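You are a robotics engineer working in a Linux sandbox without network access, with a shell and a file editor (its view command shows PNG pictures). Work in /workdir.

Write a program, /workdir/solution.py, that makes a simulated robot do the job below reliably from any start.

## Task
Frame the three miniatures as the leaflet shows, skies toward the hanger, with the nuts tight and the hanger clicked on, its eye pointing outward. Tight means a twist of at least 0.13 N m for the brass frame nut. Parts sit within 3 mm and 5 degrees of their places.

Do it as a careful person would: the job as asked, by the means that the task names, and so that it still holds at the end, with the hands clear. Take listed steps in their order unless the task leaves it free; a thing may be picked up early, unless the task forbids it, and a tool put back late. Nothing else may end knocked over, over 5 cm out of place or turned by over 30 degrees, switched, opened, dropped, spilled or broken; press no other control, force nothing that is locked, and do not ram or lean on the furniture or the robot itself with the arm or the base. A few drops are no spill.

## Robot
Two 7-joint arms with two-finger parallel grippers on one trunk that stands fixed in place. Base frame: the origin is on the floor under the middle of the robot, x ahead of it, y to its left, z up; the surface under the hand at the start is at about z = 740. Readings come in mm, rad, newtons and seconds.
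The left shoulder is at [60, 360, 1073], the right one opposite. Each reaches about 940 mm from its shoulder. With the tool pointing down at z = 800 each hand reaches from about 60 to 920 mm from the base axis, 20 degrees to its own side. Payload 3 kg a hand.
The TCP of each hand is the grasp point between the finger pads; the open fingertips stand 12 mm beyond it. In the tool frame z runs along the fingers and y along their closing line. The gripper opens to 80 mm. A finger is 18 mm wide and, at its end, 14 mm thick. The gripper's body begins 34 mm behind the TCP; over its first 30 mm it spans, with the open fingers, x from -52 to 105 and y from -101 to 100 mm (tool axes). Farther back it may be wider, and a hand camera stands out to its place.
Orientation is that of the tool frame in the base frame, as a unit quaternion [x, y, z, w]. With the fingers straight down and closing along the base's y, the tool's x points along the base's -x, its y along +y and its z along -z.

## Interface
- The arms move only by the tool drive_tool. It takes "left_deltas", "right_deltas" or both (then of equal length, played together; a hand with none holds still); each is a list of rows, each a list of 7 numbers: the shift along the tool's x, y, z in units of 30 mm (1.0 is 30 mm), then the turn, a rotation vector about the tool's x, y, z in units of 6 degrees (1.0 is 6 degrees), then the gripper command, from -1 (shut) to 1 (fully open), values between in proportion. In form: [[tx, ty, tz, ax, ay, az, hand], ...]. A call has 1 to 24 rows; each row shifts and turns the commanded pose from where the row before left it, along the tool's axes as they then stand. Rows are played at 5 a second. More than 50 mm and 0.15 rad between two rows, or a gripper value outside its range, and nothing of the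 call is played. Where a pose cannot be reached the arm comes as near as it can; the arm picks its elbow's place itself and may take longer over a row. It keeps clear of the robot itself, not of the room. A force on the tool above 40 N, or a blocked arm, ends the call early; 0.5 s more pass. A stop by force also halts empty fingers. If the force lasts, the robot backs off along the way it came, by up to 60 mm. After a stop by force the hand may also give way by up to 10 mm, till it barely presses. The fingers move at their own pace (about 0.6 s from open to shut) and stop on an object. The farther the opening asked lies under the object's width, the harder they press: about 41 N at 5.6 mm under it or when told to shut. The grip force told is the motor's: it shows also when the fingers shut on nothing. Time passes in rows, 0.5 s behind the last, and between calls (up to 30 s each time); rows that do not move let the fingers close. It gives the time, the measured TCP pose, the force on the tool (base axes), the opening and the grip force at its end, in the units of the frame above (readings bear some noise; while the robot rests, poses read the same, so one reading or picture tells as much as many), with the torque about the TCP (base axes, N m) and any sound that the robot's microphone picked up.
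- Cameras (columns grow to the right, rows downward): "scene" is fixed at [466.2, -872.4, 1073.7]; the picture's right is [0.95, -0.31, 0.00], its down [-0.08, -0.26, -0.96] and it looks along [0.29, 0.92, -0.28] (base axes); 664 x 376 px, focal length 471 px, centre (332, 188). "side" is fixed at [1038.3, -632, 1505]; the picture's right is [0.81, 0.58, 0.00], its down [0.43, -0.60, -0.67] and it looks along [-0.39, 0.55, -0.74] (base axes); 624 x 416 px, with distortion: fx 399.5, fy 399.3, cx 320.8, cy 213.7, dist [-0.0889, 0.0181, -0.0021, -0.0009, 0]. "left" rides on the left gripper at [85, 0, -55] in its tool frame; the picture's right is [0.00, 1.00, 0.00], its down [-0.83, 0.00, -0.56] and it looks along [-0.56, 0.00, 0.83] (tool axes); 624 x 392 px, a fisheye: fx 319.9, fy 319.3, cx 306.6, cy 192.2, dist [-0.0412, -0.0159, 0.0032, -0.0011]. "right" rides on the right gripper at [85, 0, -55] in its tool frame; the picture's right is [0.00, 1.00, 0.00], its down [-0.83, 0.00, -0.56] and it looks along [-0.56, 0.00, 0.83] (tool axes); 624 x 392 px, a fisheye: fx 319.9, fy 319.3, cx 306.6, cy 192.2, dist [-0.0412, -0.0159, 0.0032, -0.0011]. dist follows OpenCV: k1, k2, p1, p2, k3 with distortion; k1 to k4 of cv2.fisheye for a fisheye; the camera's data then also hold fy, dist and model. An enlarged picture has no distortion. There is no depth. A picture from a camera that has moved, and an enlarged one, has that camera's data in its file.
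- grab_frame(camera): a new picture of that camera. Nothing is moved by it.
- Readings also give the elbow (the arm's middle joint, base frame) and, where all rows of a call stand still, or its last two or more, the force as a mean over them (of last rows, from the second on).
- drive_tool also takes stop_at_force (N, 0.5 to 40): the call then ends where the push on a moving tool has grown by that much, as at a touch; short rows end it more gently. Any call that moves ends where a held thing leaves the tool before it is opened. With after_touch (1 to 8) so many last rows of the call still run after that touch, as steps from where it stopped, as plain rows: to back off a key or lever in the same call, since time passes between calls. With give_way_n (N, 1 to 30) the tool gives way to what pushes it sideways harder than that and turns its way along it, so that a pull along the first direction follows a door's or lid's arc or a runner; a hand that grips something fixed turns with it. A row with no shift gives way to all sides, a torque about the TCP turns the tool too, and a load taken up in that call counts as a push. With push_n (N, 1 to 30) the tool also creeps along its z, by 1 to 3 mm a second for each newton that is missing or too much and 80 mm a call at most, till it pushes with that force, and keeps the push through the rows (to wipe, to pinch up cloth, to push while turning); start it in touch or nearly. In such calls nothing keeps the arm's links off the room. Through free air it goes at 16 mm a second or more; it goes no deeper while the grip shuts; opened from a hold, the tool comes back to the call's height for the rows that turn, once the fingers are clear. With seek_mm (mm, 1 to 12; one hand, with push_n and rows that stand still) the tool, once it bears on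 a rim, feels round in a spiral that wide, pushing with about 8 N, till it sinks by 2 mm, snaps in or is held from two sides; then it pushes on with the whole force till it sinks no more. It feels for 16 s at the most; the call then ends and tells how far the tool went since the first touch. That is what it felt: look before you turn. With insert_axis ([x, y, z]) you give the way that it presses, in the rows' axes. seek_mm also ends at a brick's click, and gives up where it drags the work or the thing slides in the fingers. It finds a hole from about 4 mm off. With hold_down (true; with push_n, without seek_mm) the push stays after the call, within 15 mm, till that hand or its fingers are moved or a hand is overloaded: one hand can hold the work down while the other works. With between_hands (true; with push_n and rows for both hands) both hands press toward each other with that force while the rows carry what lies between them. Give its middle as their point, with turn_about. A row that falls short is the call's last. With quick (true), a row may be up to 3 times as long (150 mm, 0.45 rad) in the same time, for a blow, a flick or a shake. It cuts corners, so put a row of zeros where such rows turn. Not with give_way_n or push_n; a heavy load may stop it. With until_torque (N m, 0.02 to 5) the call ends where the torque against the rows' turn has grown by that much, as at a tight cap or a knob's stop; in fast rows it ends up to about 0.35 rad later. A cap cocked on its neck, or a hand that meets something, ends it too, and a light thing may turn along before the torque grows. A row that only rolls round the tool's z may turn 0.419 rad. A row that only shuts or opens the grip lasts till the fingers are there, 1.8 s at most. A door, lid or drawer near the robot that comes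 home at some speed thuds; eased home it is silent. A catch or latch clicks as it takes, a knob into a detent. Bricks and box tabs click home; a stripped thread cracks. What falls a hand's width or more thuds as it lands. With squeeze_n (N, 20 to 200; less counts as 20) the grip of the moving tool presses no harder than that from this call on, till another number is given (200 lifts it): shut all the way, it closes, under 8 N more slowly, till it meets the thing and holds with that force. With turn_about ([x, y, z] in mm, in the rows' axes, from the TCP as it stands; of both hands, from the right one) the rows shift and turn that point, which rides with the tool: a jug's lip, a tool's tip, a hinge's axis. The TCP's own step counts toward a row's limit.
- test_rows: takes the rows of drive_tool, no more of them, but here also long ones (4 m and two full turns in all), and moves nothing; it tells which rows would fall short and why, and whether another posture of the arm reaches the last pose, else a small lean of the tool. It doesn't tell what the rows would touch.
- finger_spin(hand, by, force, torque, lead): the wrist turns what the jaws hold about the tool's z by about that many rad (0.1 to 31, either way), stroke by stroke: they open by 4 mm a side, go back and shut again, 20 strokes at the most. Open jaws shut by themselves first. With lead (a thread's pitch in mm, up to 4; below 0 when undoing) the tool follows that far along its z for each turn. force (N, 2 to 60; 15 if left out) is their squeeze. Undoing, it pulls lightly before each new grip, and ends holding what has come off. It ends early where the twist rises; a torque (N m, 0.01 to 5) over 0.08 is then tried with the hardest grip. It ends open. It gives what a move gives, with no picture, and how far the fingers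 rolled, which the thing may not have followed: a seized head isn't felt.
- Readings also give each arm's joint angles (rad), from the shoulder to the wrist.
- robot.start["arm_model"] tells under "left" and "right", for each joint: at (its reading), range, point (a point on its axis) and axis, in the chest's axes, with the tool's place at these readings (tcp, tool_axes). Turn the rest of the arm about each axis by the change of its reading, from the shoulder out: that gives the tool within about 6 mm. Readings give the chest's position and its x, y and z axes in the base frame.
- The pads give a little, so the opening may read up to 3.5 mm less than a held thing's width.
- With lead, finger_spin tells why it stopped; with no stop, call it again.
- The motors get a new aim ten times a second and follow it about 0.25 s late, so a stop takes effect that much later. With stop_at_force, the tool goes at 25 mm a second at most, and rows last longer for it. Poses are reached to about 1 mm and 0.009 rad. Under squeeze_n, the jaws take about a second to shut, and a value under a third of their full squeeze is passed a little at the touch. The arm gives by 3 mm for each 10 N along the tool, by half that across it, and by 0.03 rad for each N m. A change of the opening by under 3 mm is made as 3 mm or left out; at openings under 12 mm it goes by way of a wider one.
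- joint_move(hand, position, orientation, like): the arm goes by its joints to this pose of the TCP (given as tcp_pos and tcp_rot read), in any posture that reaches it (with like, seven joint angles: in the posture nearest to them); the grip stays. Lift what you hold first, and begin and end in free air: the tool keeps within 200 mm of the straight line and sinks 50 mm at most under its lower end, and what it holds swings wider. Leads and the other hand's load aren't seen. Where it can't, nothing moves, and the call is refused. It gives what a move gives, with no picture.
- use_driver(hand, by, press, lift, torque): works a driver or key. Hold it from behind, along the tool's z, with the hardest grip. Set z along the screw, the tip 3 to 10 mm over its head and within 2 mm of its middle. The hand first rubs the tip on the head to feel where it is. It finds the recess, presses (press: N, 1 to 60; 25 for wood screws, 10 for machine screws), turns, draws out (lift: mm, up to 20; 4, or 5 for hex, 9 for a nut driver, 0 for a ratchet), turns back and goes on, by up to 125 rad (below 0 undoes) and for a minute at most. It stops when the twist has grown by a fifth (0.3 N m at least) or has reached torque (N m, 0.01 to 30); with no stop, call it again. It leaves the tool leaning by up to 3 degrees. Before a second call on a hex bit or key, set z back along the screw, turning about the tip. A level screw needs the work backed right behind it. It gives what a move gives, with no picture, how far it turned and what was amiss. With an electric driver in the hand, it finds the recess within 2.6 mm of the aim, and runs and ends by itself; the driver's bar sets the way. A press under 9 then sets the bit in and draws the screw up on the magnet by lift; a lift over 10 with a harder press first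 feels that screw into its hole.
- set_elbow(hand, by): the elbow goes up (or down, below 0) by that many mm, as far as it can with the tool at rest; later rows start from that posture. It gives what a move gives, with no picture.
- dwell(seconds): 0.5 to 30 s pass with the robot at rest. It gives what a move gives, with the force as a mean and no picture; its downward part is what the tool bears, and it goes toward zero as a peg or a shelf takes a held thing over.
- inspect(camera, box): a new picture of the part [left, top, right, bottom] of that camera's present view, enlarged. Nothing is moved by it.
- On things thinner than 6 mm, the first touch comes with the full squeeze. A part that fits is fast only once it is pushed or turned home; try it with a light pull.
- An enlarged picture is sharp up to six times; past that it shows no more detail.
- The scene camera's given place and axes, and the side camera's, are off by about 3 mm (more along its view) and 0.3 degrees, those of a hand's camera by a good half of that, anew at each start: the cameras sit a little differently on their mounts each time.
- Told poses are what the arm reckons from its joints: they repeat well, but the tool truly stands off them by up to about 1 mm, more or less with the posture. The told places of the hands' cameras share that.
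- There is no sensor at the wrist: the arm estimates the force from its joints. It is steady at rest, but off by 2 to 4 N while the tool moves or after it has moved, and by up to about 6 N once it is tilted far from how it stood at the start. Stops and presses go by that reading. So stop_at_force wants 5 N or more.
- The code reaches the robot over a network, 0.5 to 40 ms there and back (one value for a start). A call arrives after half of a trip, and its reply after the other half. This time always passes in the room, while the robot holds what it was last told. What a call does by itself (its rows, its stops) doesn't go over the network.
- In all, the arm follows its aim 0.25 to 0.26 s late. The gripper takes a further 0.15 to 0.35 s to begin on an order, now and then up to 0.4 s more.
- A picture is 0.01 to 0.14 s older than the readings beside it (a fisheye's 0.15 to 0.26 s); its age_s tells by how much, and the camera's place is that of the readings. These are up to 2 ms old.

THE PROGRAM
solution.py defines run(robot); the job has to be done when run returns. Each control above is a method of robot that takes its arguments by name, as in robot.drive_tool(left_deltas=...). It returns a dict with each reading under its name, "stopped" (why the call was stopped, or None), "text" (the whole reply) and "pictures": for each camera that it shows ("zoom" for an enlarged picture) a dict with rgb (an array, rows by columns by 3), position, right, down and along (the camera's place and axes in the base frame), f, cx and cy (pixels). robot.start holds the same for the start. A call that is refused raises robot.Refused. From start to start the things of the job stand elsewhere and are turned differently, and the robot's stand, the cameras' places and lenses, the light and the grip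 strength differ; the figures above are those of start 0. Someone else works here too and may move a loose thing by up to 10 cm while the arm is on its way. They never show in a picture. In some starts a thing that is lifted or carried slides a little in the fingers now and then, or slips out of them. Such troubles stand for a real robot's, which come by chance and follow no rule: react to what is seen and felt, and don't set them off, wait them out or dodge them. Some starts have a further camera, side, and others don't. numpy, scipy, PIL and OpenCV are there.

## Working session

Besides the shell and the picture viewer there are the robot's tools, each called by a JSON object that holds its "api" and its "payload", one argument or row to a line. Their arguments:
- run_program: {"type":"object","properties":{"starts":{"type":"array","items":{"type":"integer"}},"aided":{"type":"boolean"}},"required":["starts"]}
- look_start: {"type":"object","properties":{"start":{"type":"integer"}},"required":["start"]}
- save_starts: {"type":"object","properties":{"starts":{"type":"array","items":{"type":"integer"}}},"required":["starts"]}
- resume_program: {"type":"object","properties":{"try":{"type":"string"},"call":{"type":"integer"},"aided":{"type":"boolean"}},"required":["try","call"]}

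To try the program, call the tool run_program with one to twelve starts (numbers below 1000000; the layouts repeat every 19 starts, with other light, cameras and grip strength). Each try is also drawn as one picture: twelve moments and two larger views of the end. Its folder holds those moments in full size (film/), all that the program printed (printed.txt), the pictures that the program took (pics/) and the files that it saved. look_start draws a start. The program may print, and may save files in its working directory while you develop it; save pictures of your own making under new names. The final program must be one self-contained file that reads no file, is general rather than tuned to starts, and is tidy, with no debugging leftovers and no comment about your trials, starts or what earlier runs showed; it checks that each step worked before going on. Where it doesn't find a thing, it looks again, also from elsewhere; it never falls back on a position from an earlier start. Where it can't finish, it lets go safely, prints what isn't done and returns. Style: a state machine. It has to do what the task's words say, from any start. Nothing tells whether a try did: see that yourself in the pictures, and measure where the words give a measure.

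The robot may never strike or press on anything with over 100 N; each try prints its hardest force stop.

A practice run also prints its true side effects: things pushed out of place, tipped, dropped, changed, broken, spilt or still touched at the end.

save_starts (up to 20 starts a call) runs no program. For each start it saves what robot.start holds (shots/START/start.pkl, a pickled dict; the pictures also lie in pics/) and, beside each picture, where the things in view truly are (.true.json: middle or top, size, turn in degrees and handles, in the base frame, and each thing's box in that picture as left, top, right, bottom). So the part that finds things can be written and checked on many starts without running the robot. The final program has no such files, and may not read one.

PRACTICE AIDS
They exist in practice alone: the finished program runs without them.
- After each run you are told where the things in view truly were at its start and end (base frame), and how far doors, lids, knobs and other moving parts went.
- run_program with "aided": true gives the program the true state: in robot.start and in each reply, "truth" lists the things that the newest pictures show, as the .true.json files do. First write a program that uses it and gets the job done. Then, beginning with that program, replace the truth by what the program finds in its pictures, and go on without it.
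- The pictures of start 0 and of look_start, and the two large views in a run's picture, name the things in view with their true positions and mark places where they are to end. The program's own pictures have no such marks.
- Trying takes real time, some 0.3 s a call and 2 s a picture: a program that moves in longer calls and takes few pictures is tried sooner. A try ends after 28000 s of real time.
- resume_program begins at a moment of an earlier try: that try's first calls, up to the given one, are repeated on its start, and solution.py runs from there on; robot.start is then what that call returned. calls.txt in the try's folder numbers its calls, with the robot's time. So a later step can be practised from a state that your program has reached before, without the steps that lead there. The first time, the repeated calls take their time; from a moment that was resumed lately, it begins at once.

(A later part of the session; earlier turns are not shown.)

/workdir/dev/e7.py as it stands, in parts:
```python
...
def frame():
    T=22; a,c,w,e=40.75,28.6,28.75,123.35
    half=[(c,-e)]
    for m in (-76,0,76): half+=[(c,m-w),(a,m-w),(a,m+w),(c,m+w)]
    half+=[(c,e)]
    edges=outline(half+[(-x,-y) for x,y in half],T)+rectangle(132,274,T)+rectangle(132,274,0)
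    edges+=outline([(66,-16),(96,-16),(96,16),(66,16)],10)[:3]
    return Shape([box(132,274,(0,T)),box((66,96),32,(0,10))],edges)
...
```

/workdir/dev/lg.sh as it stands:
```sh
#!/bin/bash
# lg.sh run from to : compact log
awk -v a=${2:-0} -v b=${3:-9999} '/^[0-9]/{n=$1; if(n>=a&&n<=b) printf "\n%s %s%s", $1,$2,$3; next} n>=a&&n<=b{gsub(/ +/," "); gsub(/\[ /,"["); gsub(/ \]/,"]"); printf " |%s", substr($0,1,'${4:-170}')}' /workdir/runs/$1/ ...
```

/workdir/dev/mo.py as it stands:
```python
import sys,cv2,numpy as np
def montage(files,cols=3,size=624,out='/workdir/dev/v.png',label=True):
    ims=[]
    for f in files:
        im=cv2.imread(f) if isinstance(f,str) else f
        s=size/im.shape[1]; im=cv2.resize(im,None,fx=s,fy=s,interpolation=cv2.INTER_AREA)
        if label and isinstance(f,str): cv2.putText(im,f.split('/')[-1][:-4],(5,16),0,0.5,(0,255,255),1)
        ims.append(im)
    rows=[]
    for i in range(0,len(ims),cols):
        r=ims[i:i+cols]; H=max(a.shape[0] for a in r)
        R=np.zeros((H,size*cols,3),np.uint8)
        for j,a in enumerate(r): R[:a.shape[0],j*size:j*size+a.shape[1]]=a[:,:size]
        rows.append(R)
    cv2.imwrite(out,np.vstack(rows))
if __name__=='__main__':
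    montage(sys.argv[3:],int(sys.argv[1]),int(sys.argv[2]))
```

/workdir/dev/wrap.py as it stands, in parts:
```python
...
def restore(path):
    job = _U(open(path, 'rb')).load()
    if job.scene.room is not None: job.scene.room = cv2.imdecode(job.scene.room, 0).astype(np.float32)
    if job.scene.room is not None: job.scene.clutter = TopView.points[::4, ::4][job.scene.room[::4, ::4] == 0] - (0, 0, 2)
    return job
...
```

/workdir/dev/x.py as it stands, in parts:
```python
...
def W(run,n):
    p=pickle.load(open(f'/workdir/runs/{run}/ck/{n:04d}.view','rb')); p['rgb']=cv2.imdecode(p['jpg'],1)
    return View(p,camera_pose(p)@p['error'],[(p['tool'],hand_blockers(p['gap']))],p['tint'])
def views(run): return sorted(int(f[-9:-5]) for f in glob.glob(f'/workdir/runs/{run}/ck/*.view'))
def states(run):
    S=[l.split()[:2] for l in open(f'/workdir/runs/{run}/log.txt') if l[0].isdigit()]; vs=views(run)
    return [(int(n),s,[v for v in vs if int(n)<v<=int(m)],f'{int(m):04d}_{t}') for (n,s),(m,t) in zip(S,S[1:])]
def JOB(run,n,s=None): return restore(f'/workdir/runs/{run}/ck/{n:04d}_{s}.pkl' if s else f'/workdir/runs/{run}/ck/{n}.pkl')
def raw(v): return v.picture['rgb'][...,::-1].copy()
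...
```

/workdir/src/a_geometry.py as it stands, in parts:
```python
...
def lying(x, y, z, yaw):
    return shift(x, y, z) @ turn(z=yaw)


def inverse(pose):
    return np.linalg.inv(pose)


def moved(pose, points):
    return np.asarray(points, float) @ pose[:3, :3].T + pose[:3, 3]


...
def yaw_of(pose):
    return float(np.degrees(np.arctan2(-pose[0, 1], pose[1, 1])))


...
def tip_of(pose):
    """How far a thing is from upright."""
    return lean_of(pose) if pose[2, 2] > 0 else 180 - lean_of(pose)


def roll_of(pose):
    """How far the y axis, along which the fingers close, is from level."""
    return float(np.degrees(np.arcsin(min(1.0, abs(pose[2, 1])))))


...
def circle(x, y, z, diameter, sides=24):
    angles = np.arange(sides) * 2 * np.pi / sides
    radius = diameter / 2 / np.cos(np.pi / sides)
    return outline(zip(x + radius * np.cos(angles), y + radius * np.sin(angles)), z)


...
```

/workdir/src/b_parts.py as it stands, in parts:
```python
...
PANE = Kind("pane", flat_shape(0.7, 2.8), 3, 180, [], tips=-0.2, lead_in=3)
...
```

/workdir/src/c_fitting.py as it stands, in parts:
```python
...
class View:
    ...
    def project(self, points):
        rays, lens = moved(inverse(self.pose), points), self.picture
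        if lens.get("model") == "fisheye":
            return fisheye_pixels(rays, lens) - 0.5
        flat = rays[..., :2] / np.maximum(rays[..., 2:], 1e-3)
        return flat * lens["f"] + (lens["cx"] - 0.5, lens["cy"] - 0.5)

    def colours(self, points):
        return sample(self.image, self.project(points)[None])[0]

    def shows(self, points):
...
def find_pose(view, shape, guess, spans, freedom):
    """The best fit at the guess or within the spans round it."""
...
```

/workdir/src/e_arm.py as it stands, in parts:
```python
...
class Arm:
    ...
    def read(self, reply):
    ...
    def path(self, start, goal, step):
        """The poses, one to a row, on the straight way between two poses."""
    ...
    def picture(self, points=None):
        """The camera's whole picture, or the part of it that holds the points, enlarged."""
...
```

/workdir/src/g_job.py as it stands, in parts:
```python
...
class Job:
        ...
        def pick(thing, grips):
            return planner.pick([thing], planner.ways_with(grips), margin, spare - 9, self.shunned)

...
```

View /workdir/dev/v.png

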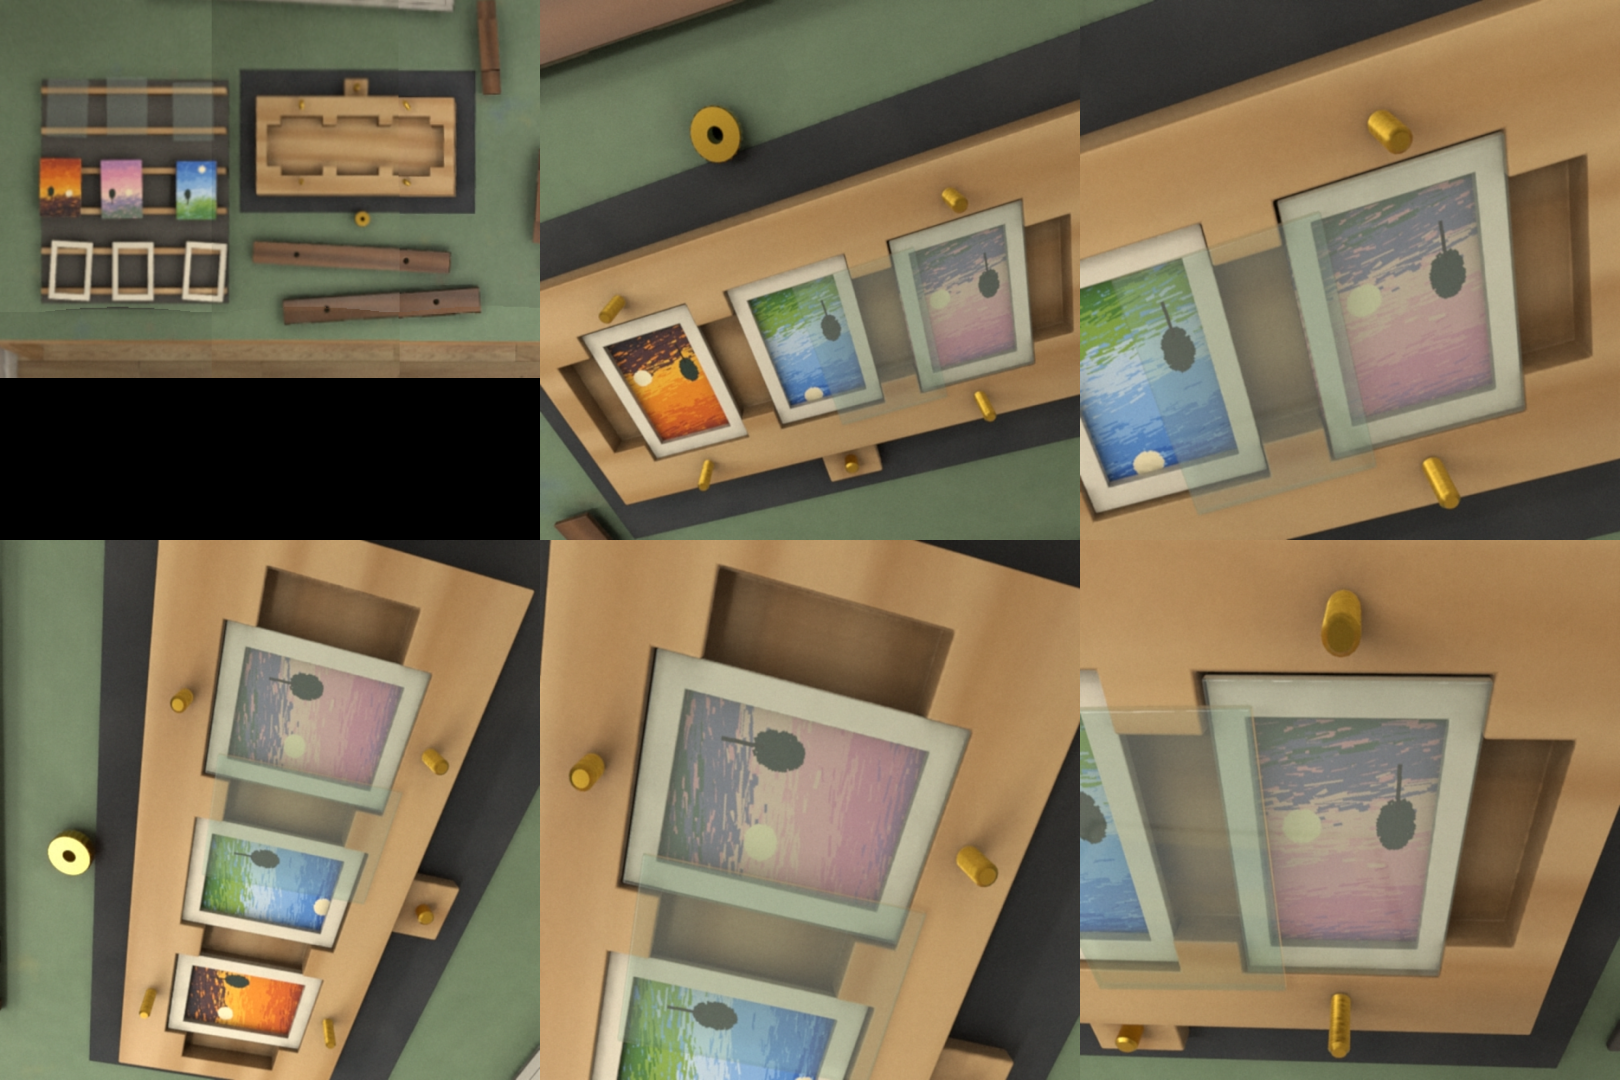

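```bash
cd /workdir && export OMP_NUM_THREADS=1 && cat > dev/panes.py <<'E'
exec(open('/workdir/dev/x.py').read())
# close looks at panes that were then grasped and seated
out=[]
for d in sorted(glob.glob('/workdir/runs/01[6-9]_*')):
    r=os.path.basename(d); S=states(r)
    for a,b in zip(S,S[1:]):
        if a[1]=='look' and b[1]=='grasp' and b[3].endswith('carry'):
            try: j=JOB(r,a[3])
            except Exception as e: continue
            if j.pick.thing.kind is PANE: out.append((r,a[2][-1],j.pick.thing.pose))
pickle.dump(out,open('/workdir/dev/panes.pkl','wb')); print(len(out))
E
python3 dev/panes.py; cat > /tmp/a.py <<'E'
exec(open('/workdir/dev/x.py').read())
P=pickle.load(open('/workdir/dev/panes.pkl','rb'))
top=PANE.shape.points[:,2]>2
for r,n,pose in P[::3]:
    v=W(r,n); rim=PANE.shape.points[top]-(0,0,1.3); inw=np.cross((0,0,1),PANE.shape.tangents[top])*2.5
    ok=v.shows(moved(pose,rim-inw))&v.shows(moved(pose,rim+inw))
    i,o=(v.colours(moved(pose,rim+s))[ok] for s in (inw,-inw))
    w=np.ones(len(i))
    for _ in range(10):
        om,im=np.average(o,0,w),np.average(i,0,w); k=(((o-om)*(i-im)).sum(1)@w)/(((o-om)**2).sum(1)@w)
        e=np.linalg.norm(i-im-k*(o-om),axis=1); w=1/(1+(e/4)**2)
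    print(r,n,'k',round(k,2),'C',np.round((im-k*om)/(1-k)),'out',np.round(om),'in',np.round(im),'e',np.percentile(e,[50,80]).round(1),'table',np.round(v.table_tint,2),round(tip_of(pose)))
E
python3 /tmp/a.py
```

```text
69
016_start38 183 k 0.5 C [103. 107.  98.] out [68. 63. 53.] in [85. 85. 76.] e [ 5.2 12.3] table [-0.1  -0.22  1.39] 0
016_start39 142 k 0.27 C [81. 88. 81.] out [54. 52. 44.] in [74. 78. 71.] e [ 4.8 16.1] table [-0.15 -0.23  1.38] 0
016_start41 134 k 0.43 C [109. 111. 100.] out [70. 65. 52.] in [92. 92. 80.] e [ 4.5 13.2] table [-0.08 -0.24  1.41] 0
016_start43 136 k 0.24 C [80. 90. 90.] out [55. 56. 54.] in [74. 82. 81.] e [ 6.1 14.4] table [-0.19 -0.15  1.39] 0
016_start47 161 k 0.17 C [84. 82. 71.] out [57. 53. 42.] in [79. 77. 66.] e [3.8 7.5] table [-0.07 -0.27  1.4 ] 0
016_start55 149 k 0.28 C [102. 107. 100.] out [74. 69. 62.] in [94. 96. 89.] e [ 7.3 19. ] table [-0.13 -0.22  1.45] 0
016_start56 143 k 0.2 C [111. 112.  94.] out [55. 52. 43.] in [100. 100.  84.] e [ 3.6 11.6] table [-0.12 -0.27  1.33] 0
016_start91 128 k 0.45 C [ 99. 105.  97.] out [63. 57. 49.] in [83. 84. 75.] e [ 6.6 15.4] table [-0.12 -0.23  1.39] 0
017_start16 162 k 0.37 C [99. 97. 89.] out [68. 58. 49.] in [87. 83. 74.] e [ 5.9 15.7] table [-0.06 -0.24  1.36] 0
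017_start4 165 k 0.44 C [89. 98. 94.] out [59. 58. 51.] in [76. 80. 75.] e [ 5.4 10.1] table [-0.15 -0.18  1.37] 0
017_start8 134 k 0.35 C [ 94. 102. 103.] out [57. 55. 51.] in [81. 85. 85.] e [ 5.2 11.6] table [-0.15 -0.15  1.44] 0
019_start11 241 k 0.24 C [88. 94. 92.] out [60. 59. 54.] in [81. 86. 83.] e [ 4.9 12.2] table [-0.15 -0.16  1.39] 0
019_start12 166 k 0.38 C [ 99. 105.  95.] out [66. 62. 51.] in [86. 89. 78.] e [ 4.9 12.7] table [-0.12 -0.24  1.41] 0
019_start14 461 k 0.45 C [104. 110.  98.] out [66. 60. 50.] in [87. 87. 76.] e [ 5.  13.1] table [-0.12 -0.26  1.4 ] 0
019_start21 183 k 0.15 C [114. 119. 106.] out [86. 85. 71.] in [110. 114. 101.] e [ 8.4 17.5] table [-0.14 -0.24  1.48] 0
019_start21 344 k 0.72 C [153. 175. 146.] out [176. 145. 114.] in [169. 154. 123.] e [11.6 46.1] table [-0.15 -0.24  1.46] 0
019_start23 176 k 0.46 C [111. 115. 105.] out [75. 69. 57.] in [94. 94. 83.] e [ 5.8 12.5] table [-0.09 -0.24  1.38] 0
019_start45 154 k 0.36 C [135. 137. 119.] out [70. 63. 53.] in [112. 111.  96.] e [ 5.5 16.8] table [-0.1  -0.28  1.42] 0
019_start45 355 k 0.39 C [130. 132. 115.] out [71. 63. 52.] in [107. 105.  90.] e [ 4.9 18.1] table [-0.1  -0.28  1.43] 0
019_start51 250 k -0.1 C [155. 152. 134.] out [131. 106.  75.] in [158. 157. 140.] e [14.1 22.4] table [-0.12 -0.21  1.43] 0
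019_start54 252 k 0.63 C [148. 158. 144.] out [80. 89. 70.] in [105. 115.  97.] e [ 9.5 16. ] table [-0.13 -0.25  1.42] 0
019_start54 308 k 0.5 C [120. 130. 117.] out [79. 78. 63.] in [ 99. 104.  90.] e [4.5 9.5] table [-0.13 -0.25  1.42] 0
019_start8 221 k 0.4 C [ 97. 105. 106.] out [58. 55. 52.] in [81. 85. 85.] e [ 4.7 12.6] table [-0.15 -0.15  1.44] 0
```

```bash
cd /workdir && export OMP_NUM_THREADS=1 && cat > /tmp/a.py <<'E'
exec(open('/workdir/dev/x.py').read())
v=W('019_start6',344); print([t for t in v.picture['truth'] if 'pane' in t['name']])
ims=[]
for d in sorted(glob.glob('/workdir/runs/01[6-9]_*')):
    r=os.path.basename(d); S=states(r); seen=set()
    for a,b in zip(S,S[1:]):
        if a[1]=='recover' and b[1]=='seek' and b[2]:
            try: j=JOB(r,a[3])
            except Exception as e: continue
            if getattr(j,'lost',None) is not None and j.lost.kind is PANE and len(j.steps) not in seen and S[S.index(a)-1][1] not in('look','plan'):
                seen.add(len(j.steps)); v=W(r,b[2][0]); ims.append(raw(v)); cv2.putText(ims[-1],f'{r} {b[2][0]}',(5,25),0,.9,(0,255,255),2)
                print(r,b[0],b[2][0],S[S.index(a)-1][1])
montage(ims,5,380)
E
python3 /tmp/a.py
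```

```text
[{'name': 'clear pane', 'centre': [726.0, 226.0, 762.0], 'size': [56.0, 80.0, 3.0], 'yaw': -90.0, 'tilt': 0, 'foot_top_z': [761.0, 764.0]}, {'name': 'clear pane', 'centre': [783.0, 468.0, 753.0], 'size': [56.0, 80.0, 3.0], 'yaw': -90.0, 'tilt': 0, 'foot_top_z': [752.0, 755.0]}, {'name': 'clear pane', 'centre': [731.0, 181.0, 765.0], 'size': [56.0, 80.0, 3.0], 'yaw': -89.0, 'tilt': 0, 'foot_top_z': [764.0, 767.0]}]
019_start12 221 223 align
019_start21 238 240 align
019_start23 208 210 align
019_start45 168 170 insert
019_start51 245 247 align
019_start54 155 157 align
019_start54 285 287 align
019_start6 334 336 align
```

View /workdir/dev/v.png

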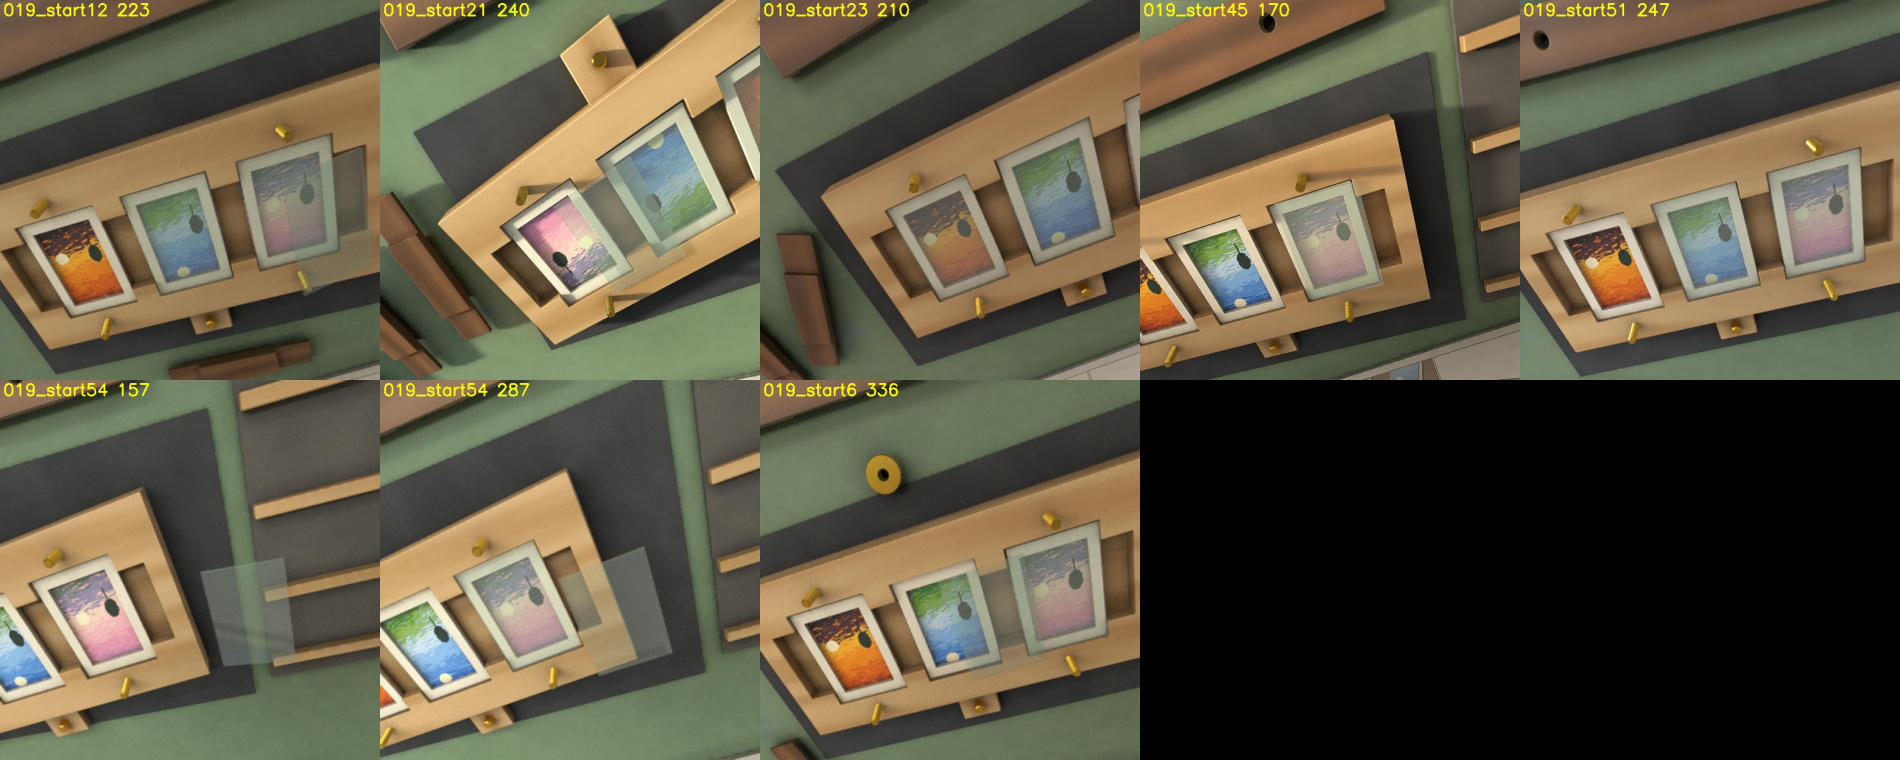

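```bash
cd /workdir && export OMP_NUM_THREADS=1 && cat > /tmp/a.py <<'E'
exec(open('/workdir/dev/x.py').read())
P=pickle.load(open('/workdir/dev/panes.pkl','rb'))
top=PANE.shape.points[:,2]>2
C=[(r,n,p) for r,n,p in P if abs(p[2,3]-752)>3]
for n in (344,342,338):
    v=W('019_start6',n); f=find_pose(v,PANE.shape,lying(731,181,764,1),(2,2,0,0,0,2),(1,1,.5,.1,.1,1)); print(f.support); C.append(('019_start6',n,f.pose))
ims=[]
for r,n,pose in C:
    v=W(r,n); rim=PANE.shape.points[top]-(0,0,1.3); inw=np.cross((0,0,1),PANE.shape.tangents[top])*2
    ok=v.shows(moved(pose,rim-inw))&v.shows(moved(pose,rim+inw))
    i,o=(v.colours(moved(pose,rim+s))[ok] for s in (inw,-inw))
    im=np.full((256,256,3),255,np.uint8); cv2.line(im,(0,255),(255,0),(200,200,200))
    for c in range(3):
        for a,b in zip(o[:,c],i[:,c]): cv2.circle(im,(int(a),255-int(b)),1,[(0,0,255),(0,160,0),(255,0,0)][c],-1)
    cv2.putText(im,f'{r[9:]} {n} tip{tip_of(pose):.0f} g{np.exp(v.table_tint[2]/.3)-8:.0f}',(2,14),0,.5,(0,0,0))
    ims+=[raw(v),im]
montage(ims,8,230)
E
python3 /tmp/a.py
```

```text
0.8598711393918459
0.7995432171511481
0.7625597026238969
```

View /workdir/dev/v.png

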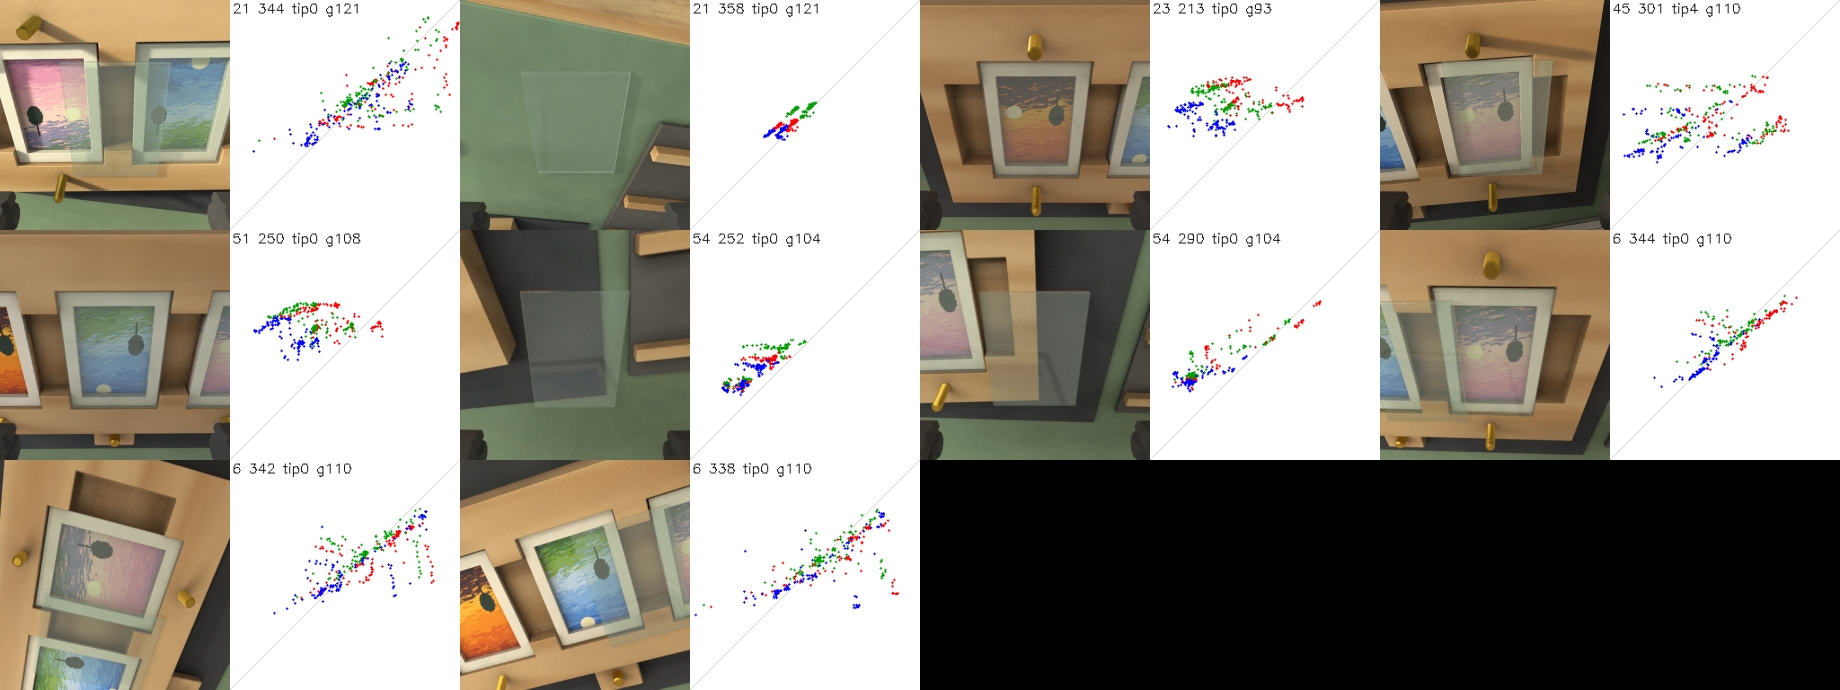

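```bash
cd /workdir && for s in 8 23 11 51 54 14 45; do echo == $s; awk '/^[0-9]/{n=$1} /SETBACK/{sub(/ *SETBACK (the )?/,""); gsub(/slipped out of the fingers/,"SLIP"); gsub(/is not where it was seen/,"NW"); gsub(/fingers landed on something beside the/,"LAND"); gsub(/no hand can get at the/,"NOHAND"); gsub(/miniature/,""); printf "%s:%s; ", n, substr($0,1,60)}' runs/019_start$s/log.txt; echo; done
```

```text
== 8
45:blue  SLIP; 52:NOHAND blue ; 68:LAND blue ; 173:spacer SLIP; 329:bar SLIP; 455:nut SLIP; 509:nut SLIP; 587:nut SLIP; 654:hanger SLIP; 663:NOHAND hanger; 667:NOHAND hanger; 672:NOHAND hanger; 676:NOHAND hanger; 680:work makes no headway; 700:NOHAND hanger; 704:NOHAND hanger; 708:NOHAND hanger; 712:NOHAND hanger; 716:NOHAND hanger; 720:NOHAND hanger; 724:NOHAND hanger; 728:work makes no headway; 
== 23
67:orange  SLIP; 203:pane SLIP; 270:bar SLIP; 345:bar NW; 359:bar SLIP; 448:rail SLIP; 487:nut SLIP; 555:nut SLIP; 625:nut SLIP; 701:nut SLIP; 769:hanger SLIP; 777:NOHAND hanger; 782:NOHAND hanger; 786:NOHAND hanger; 790:NOHAND hanger; 794:NOHAND hanger; 804:NOHAND hanger; 810:left arm fell short of its goal (stopped in row 13 (left han; 815:work makes no headway; 816:right arm fell short of its goal (out of reach); 829:right arm fell short of its goal (out of reach); 830:right arm fell short of its goal (out of reach); 831:right arm fell short of its goal (out of reach); 832:right arm fell short of its goal (out of reach); 
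== 11
29:pink  SLIP; 63:blue  SLIP; 114:spacer SLIP; 123:LAND spacer; 132:LAND spacer; 214:spacer SLIP; 382:bar SLIP; 425:rail SLIP; 432:NOHAND rail; 436:rail NW; 447:NOHAND rail; 486:work makes no headway; 505:rail NW; 511:NOHAND rail; 517:NOHAND rail; 541:rail NW; 547:work makes no headway; 568:rail NW; 575:rail NW; 600:NOHAND rail; 605:work makes no headway; 
== 51
64:orange  SLIP; 77:orange  SLIP; 114:spacer SLIP; 147:spacer SLIP; 241:pane SLIP; 301:bar SLIP; 309:NOHAND bar; 313:bar NW; 327:work makes no headway; 349:bar NW; 358:bar NW; 365:NOHAND bar; 380:work makes no headway; 400:bar NW; 416:NOHAND bar; 423:NOHAND bar; 430:work makes no headway; 453:NOHAND bar; 461:NOHAND bar; 
== 54
152:pane SLIP; 160:LAND pane; 189:LAND pane; 198:pane SLIP; 212:fingers did not close on the pane; 221:work makes no headway; 282:pane SLIP; 361:bar SLIP; 419:bar SLIP; 429:bar NW; 538:nut SLIP; 553:nut SLIP; 604:nut SLIP; 614:LAND nut; 632:nut NW; 651:work makes no headway; 731:NOHAND nut; 800:nut SLIP; 
== 14
47:blue  SLIP; 54:NOHAND blue ; 68:NOHAND blue ; 108:work makes no headway; 129:NOHAND blue ; 157:NOHAND blue ; 164:work makes no headway; 218:NOHAND blue ; 225:work makes no headway; 297:work makes no headway; 318:NOHAND blue ; 416:spacer SLIP; 666:rail SLIP; 783:nut SLIP; 890:nut SLIP; 979:hanger SLIP; 
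== 45
66:orange  SLIP; 161:pane SLIP; 173:LAND pane; 183:LAND pane; 204:LAND pane; 216:LAND pane; 224:work makes no headway; 256:NOHAND pane; 260:pane NW; 266:NOHAND pane; 272:NOHAND pane; 278:work makes no headway; 393:bar SLIP; 462:bar SLIP; 514:bar SLIP; 639:nut SLIP; 692:nut SLIP; 703:LAND nut; 813:nut SLIP; 877:hanger SLIP; 
```

```bash
cd /workdir && export OMP_NUM_THREADS=1 && cat > dev/sh.py <<'E'
exec(open('/workdir/dev/x.py').read())
# sh.py run:n ... : last view before state n with the astray things drawn
ims=[]
for a in sys.argv[1:]:
    r,n=a.split(':'); r=r.replace('s','_start'); n=int(n)
    f=sorted(glob.glob(f'/workdir/runs/{r}/ck/{n:04d}_*.pkl'),key=os.path.getmtime)
    f=[x for x in f if 'recover' not in x and 'seek' not in x] or f
    j=restore(f[0]); v=W(r,max(x for x in views(r) if x<=n)); im=raw(v)
    for t in j.scene.loose:
        if t.astray:
            for p in v.project(moved(t.pose,t.kind.shape.points))[::2]: cv2.circle(im,(int(p[0]),int(p[1])),1,(255,0,255),-1)
            print(a,t.kind.name,(inverse(j.scene.frame.pose)@t.pose)[:3,3],'mid',t.middle,'tip',round(tip_of(t.pose)),'roll',round(roll_of(t.pose)),'yaw',round(yaw_of(t.pose)),[(x['centre'],x['tilt']) for x in v.picture.get('truth') or [] if np.hypot(*(x['centre']-t.middle)[:2])<30 and t.kind.name.split()[0] in x['name']])
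    cv2.putText(im,a,(5,25),0,.9,(0,255,255),2); ims.append(im)
montage(ims,min(4,len(ims)),450)
E
python3 dev/sh.py 019s8:52 019s8:663 019s23:777 019s11:432 019s51:309 019s14:54 019s45:171 019s54:158 2>&1 | tail -12
```

```text
019s8:52 blue miniature [-36.24 178.12   9.49] mid [618.97 378.99 754.06] tip 19 roll 19 yaw -2 [([619.0, 379.0, 754.0], 19)]
019s8:663 hanger [212.41 -49.2   35.47] mid [862.5  166.87 771.24] tip 142 roll 37 yaw -115 []
019s23:777 hanger [164.7 -25.5  24.3] mid [727.73 164.53 773.17] tip 45 roll 40 yaw -116 []
019s11:432 rail [55.07  1.64  6.96] mid [755.71 103.45 754.25] tip 5 roll 5 yaw -89 []
019s51:309 bar [-81.58  34.16  20.84] mid [551.39 233.56 765.25] tip 70 roll 69 yaw 72 []
019s14:54 blue miniature [-13.5   50.67  26.69] mid [712.21 199.67 771.16] tip 20 roll 12 yaw 0 [([712.0, 200.0, 771.0], 20)]
019s45:171 pane [ 0.84 75.59 15.35] mid [776.15 125.76 759.58] tip 0 roll 0 yaw 0 [([775.0, 129.0, 764.0], 3)]
019s54:158 pane [ 38.39 178.16   7.26] mid [613.04 269.53 750.39] tip 13 roll 13 yaw -179 [([613.0, 269.0, 750.0], 14)]
```

View /workdir/dev/v.png

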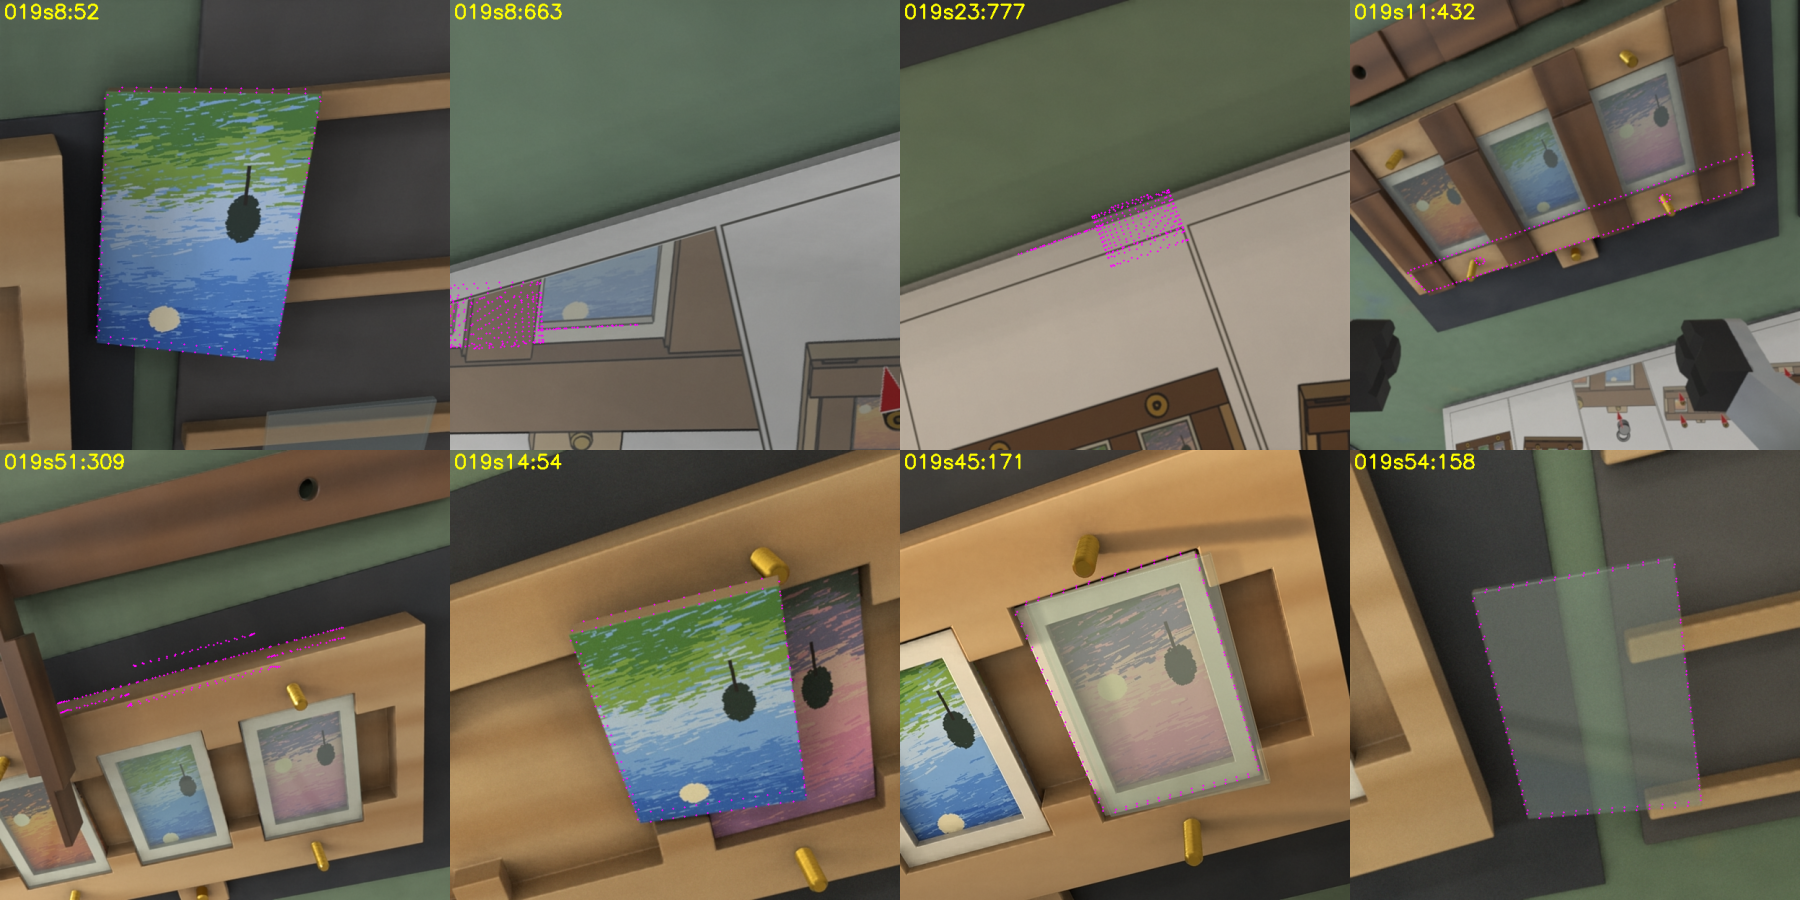

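```bash
cd /workdir && export OMP_NUM_THREADS=1 && dev/lg.sh 019_start8 650 664 90; dev/lg.sh 019_start23 765 778 90; dev/lg.sh 019_start11 420 440 90; cat > /tmp/a.py <<'E'
exec(open('/workdir/dev/x.py').read())
ims=[]
for r,a,b in (('019_start8',655,662),('019_start23',770,776),('019_start11',426,432),('019_start51',302,309)):
    for n in [n for n in views(r) if a<n<=b][:3]:
        im=raw(W(r,n)); cv2.putText(im,f'{r[9:]} {n}',(5,25),0,.9,(0,255,255),2); ims.append(im)
montage(ims,6,320)
E
python3 /tmp/a.py
```

```text
654 align[19] | INJECT hanger | SETBACK the hanger slipped out of the fingers
658 seek[19] | examine hanger 0.67 [5.31 -0.59 3.53] [853.23 182.85 752.66] 47.81
661 plan[19] | pick left hanger [836.01 189.3 787.03] -9.17 16.0 662.33 -2.5 [-29.23 -6.77]
661 look[19] | examine hanger 0.7 [-0.54 30.98 19.87] [863.38 157.74 777.58] 141.67
663 plan[19] | SETBACK no hand can get at the hanger
664 seek[19] | examine hanger 0.74 [-3.14 -0.85 -0.31] [913.75 245.81 753.41] 53.99
769 align[19] | INJECT hanger | SETBACK the hanger slipped out of the fingers
774 seek[19] | examine hanger 0.67 [0.97 3.64 0.82] [725.26 172.92 766.27] 45.08
777 plan[19] | SETBACK no hand can get at the hanger
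778 seek[19] | examine hanger 0.65 [2.02 -5.35 24.49] [829.1 96.68 759.48] 45.95 | examine hanger 0.71 [-4.21 -0.89 -0.45] [827.94 228.92 765.84] 46.6
425 align[13] | INJECT rail | SETBACK the rail slipped out of the fingers
429 seek[13] | examine rail 0.84 [-2.48 -5.62 -7.3] [755.28 103.46 749.32] 5.04
432 plan[13] | SETBACK no hand can get at the rail
433 seek[13] | examine rail 0.69 [-4.06 -5.97 9.3] [754.95 101.28 747.84] 9.6
436 plan[13] | pick left rail [755.71 100.94 782.92] -85.95 0.0 659.44 -2.5 [25. 0.]
436 look[13] | examine rail 0.65 [0.18 -3.58 0.84] [751.57 100.79 749.18] 2.28 | SETBACK the rail is not where it was seen
439 seek[13] | examine rail 0.64 [0.44 7.65 11.5] [751.58 101.59 753.78] 10.51 | examine rail 0.54 [-4.6 -4. 6.03] [753.46 186. 747.48] 9.91 | examine rail 0.52 [0.31 2.61 -3.39] [753.3 185.89 747.54] 9.7
```

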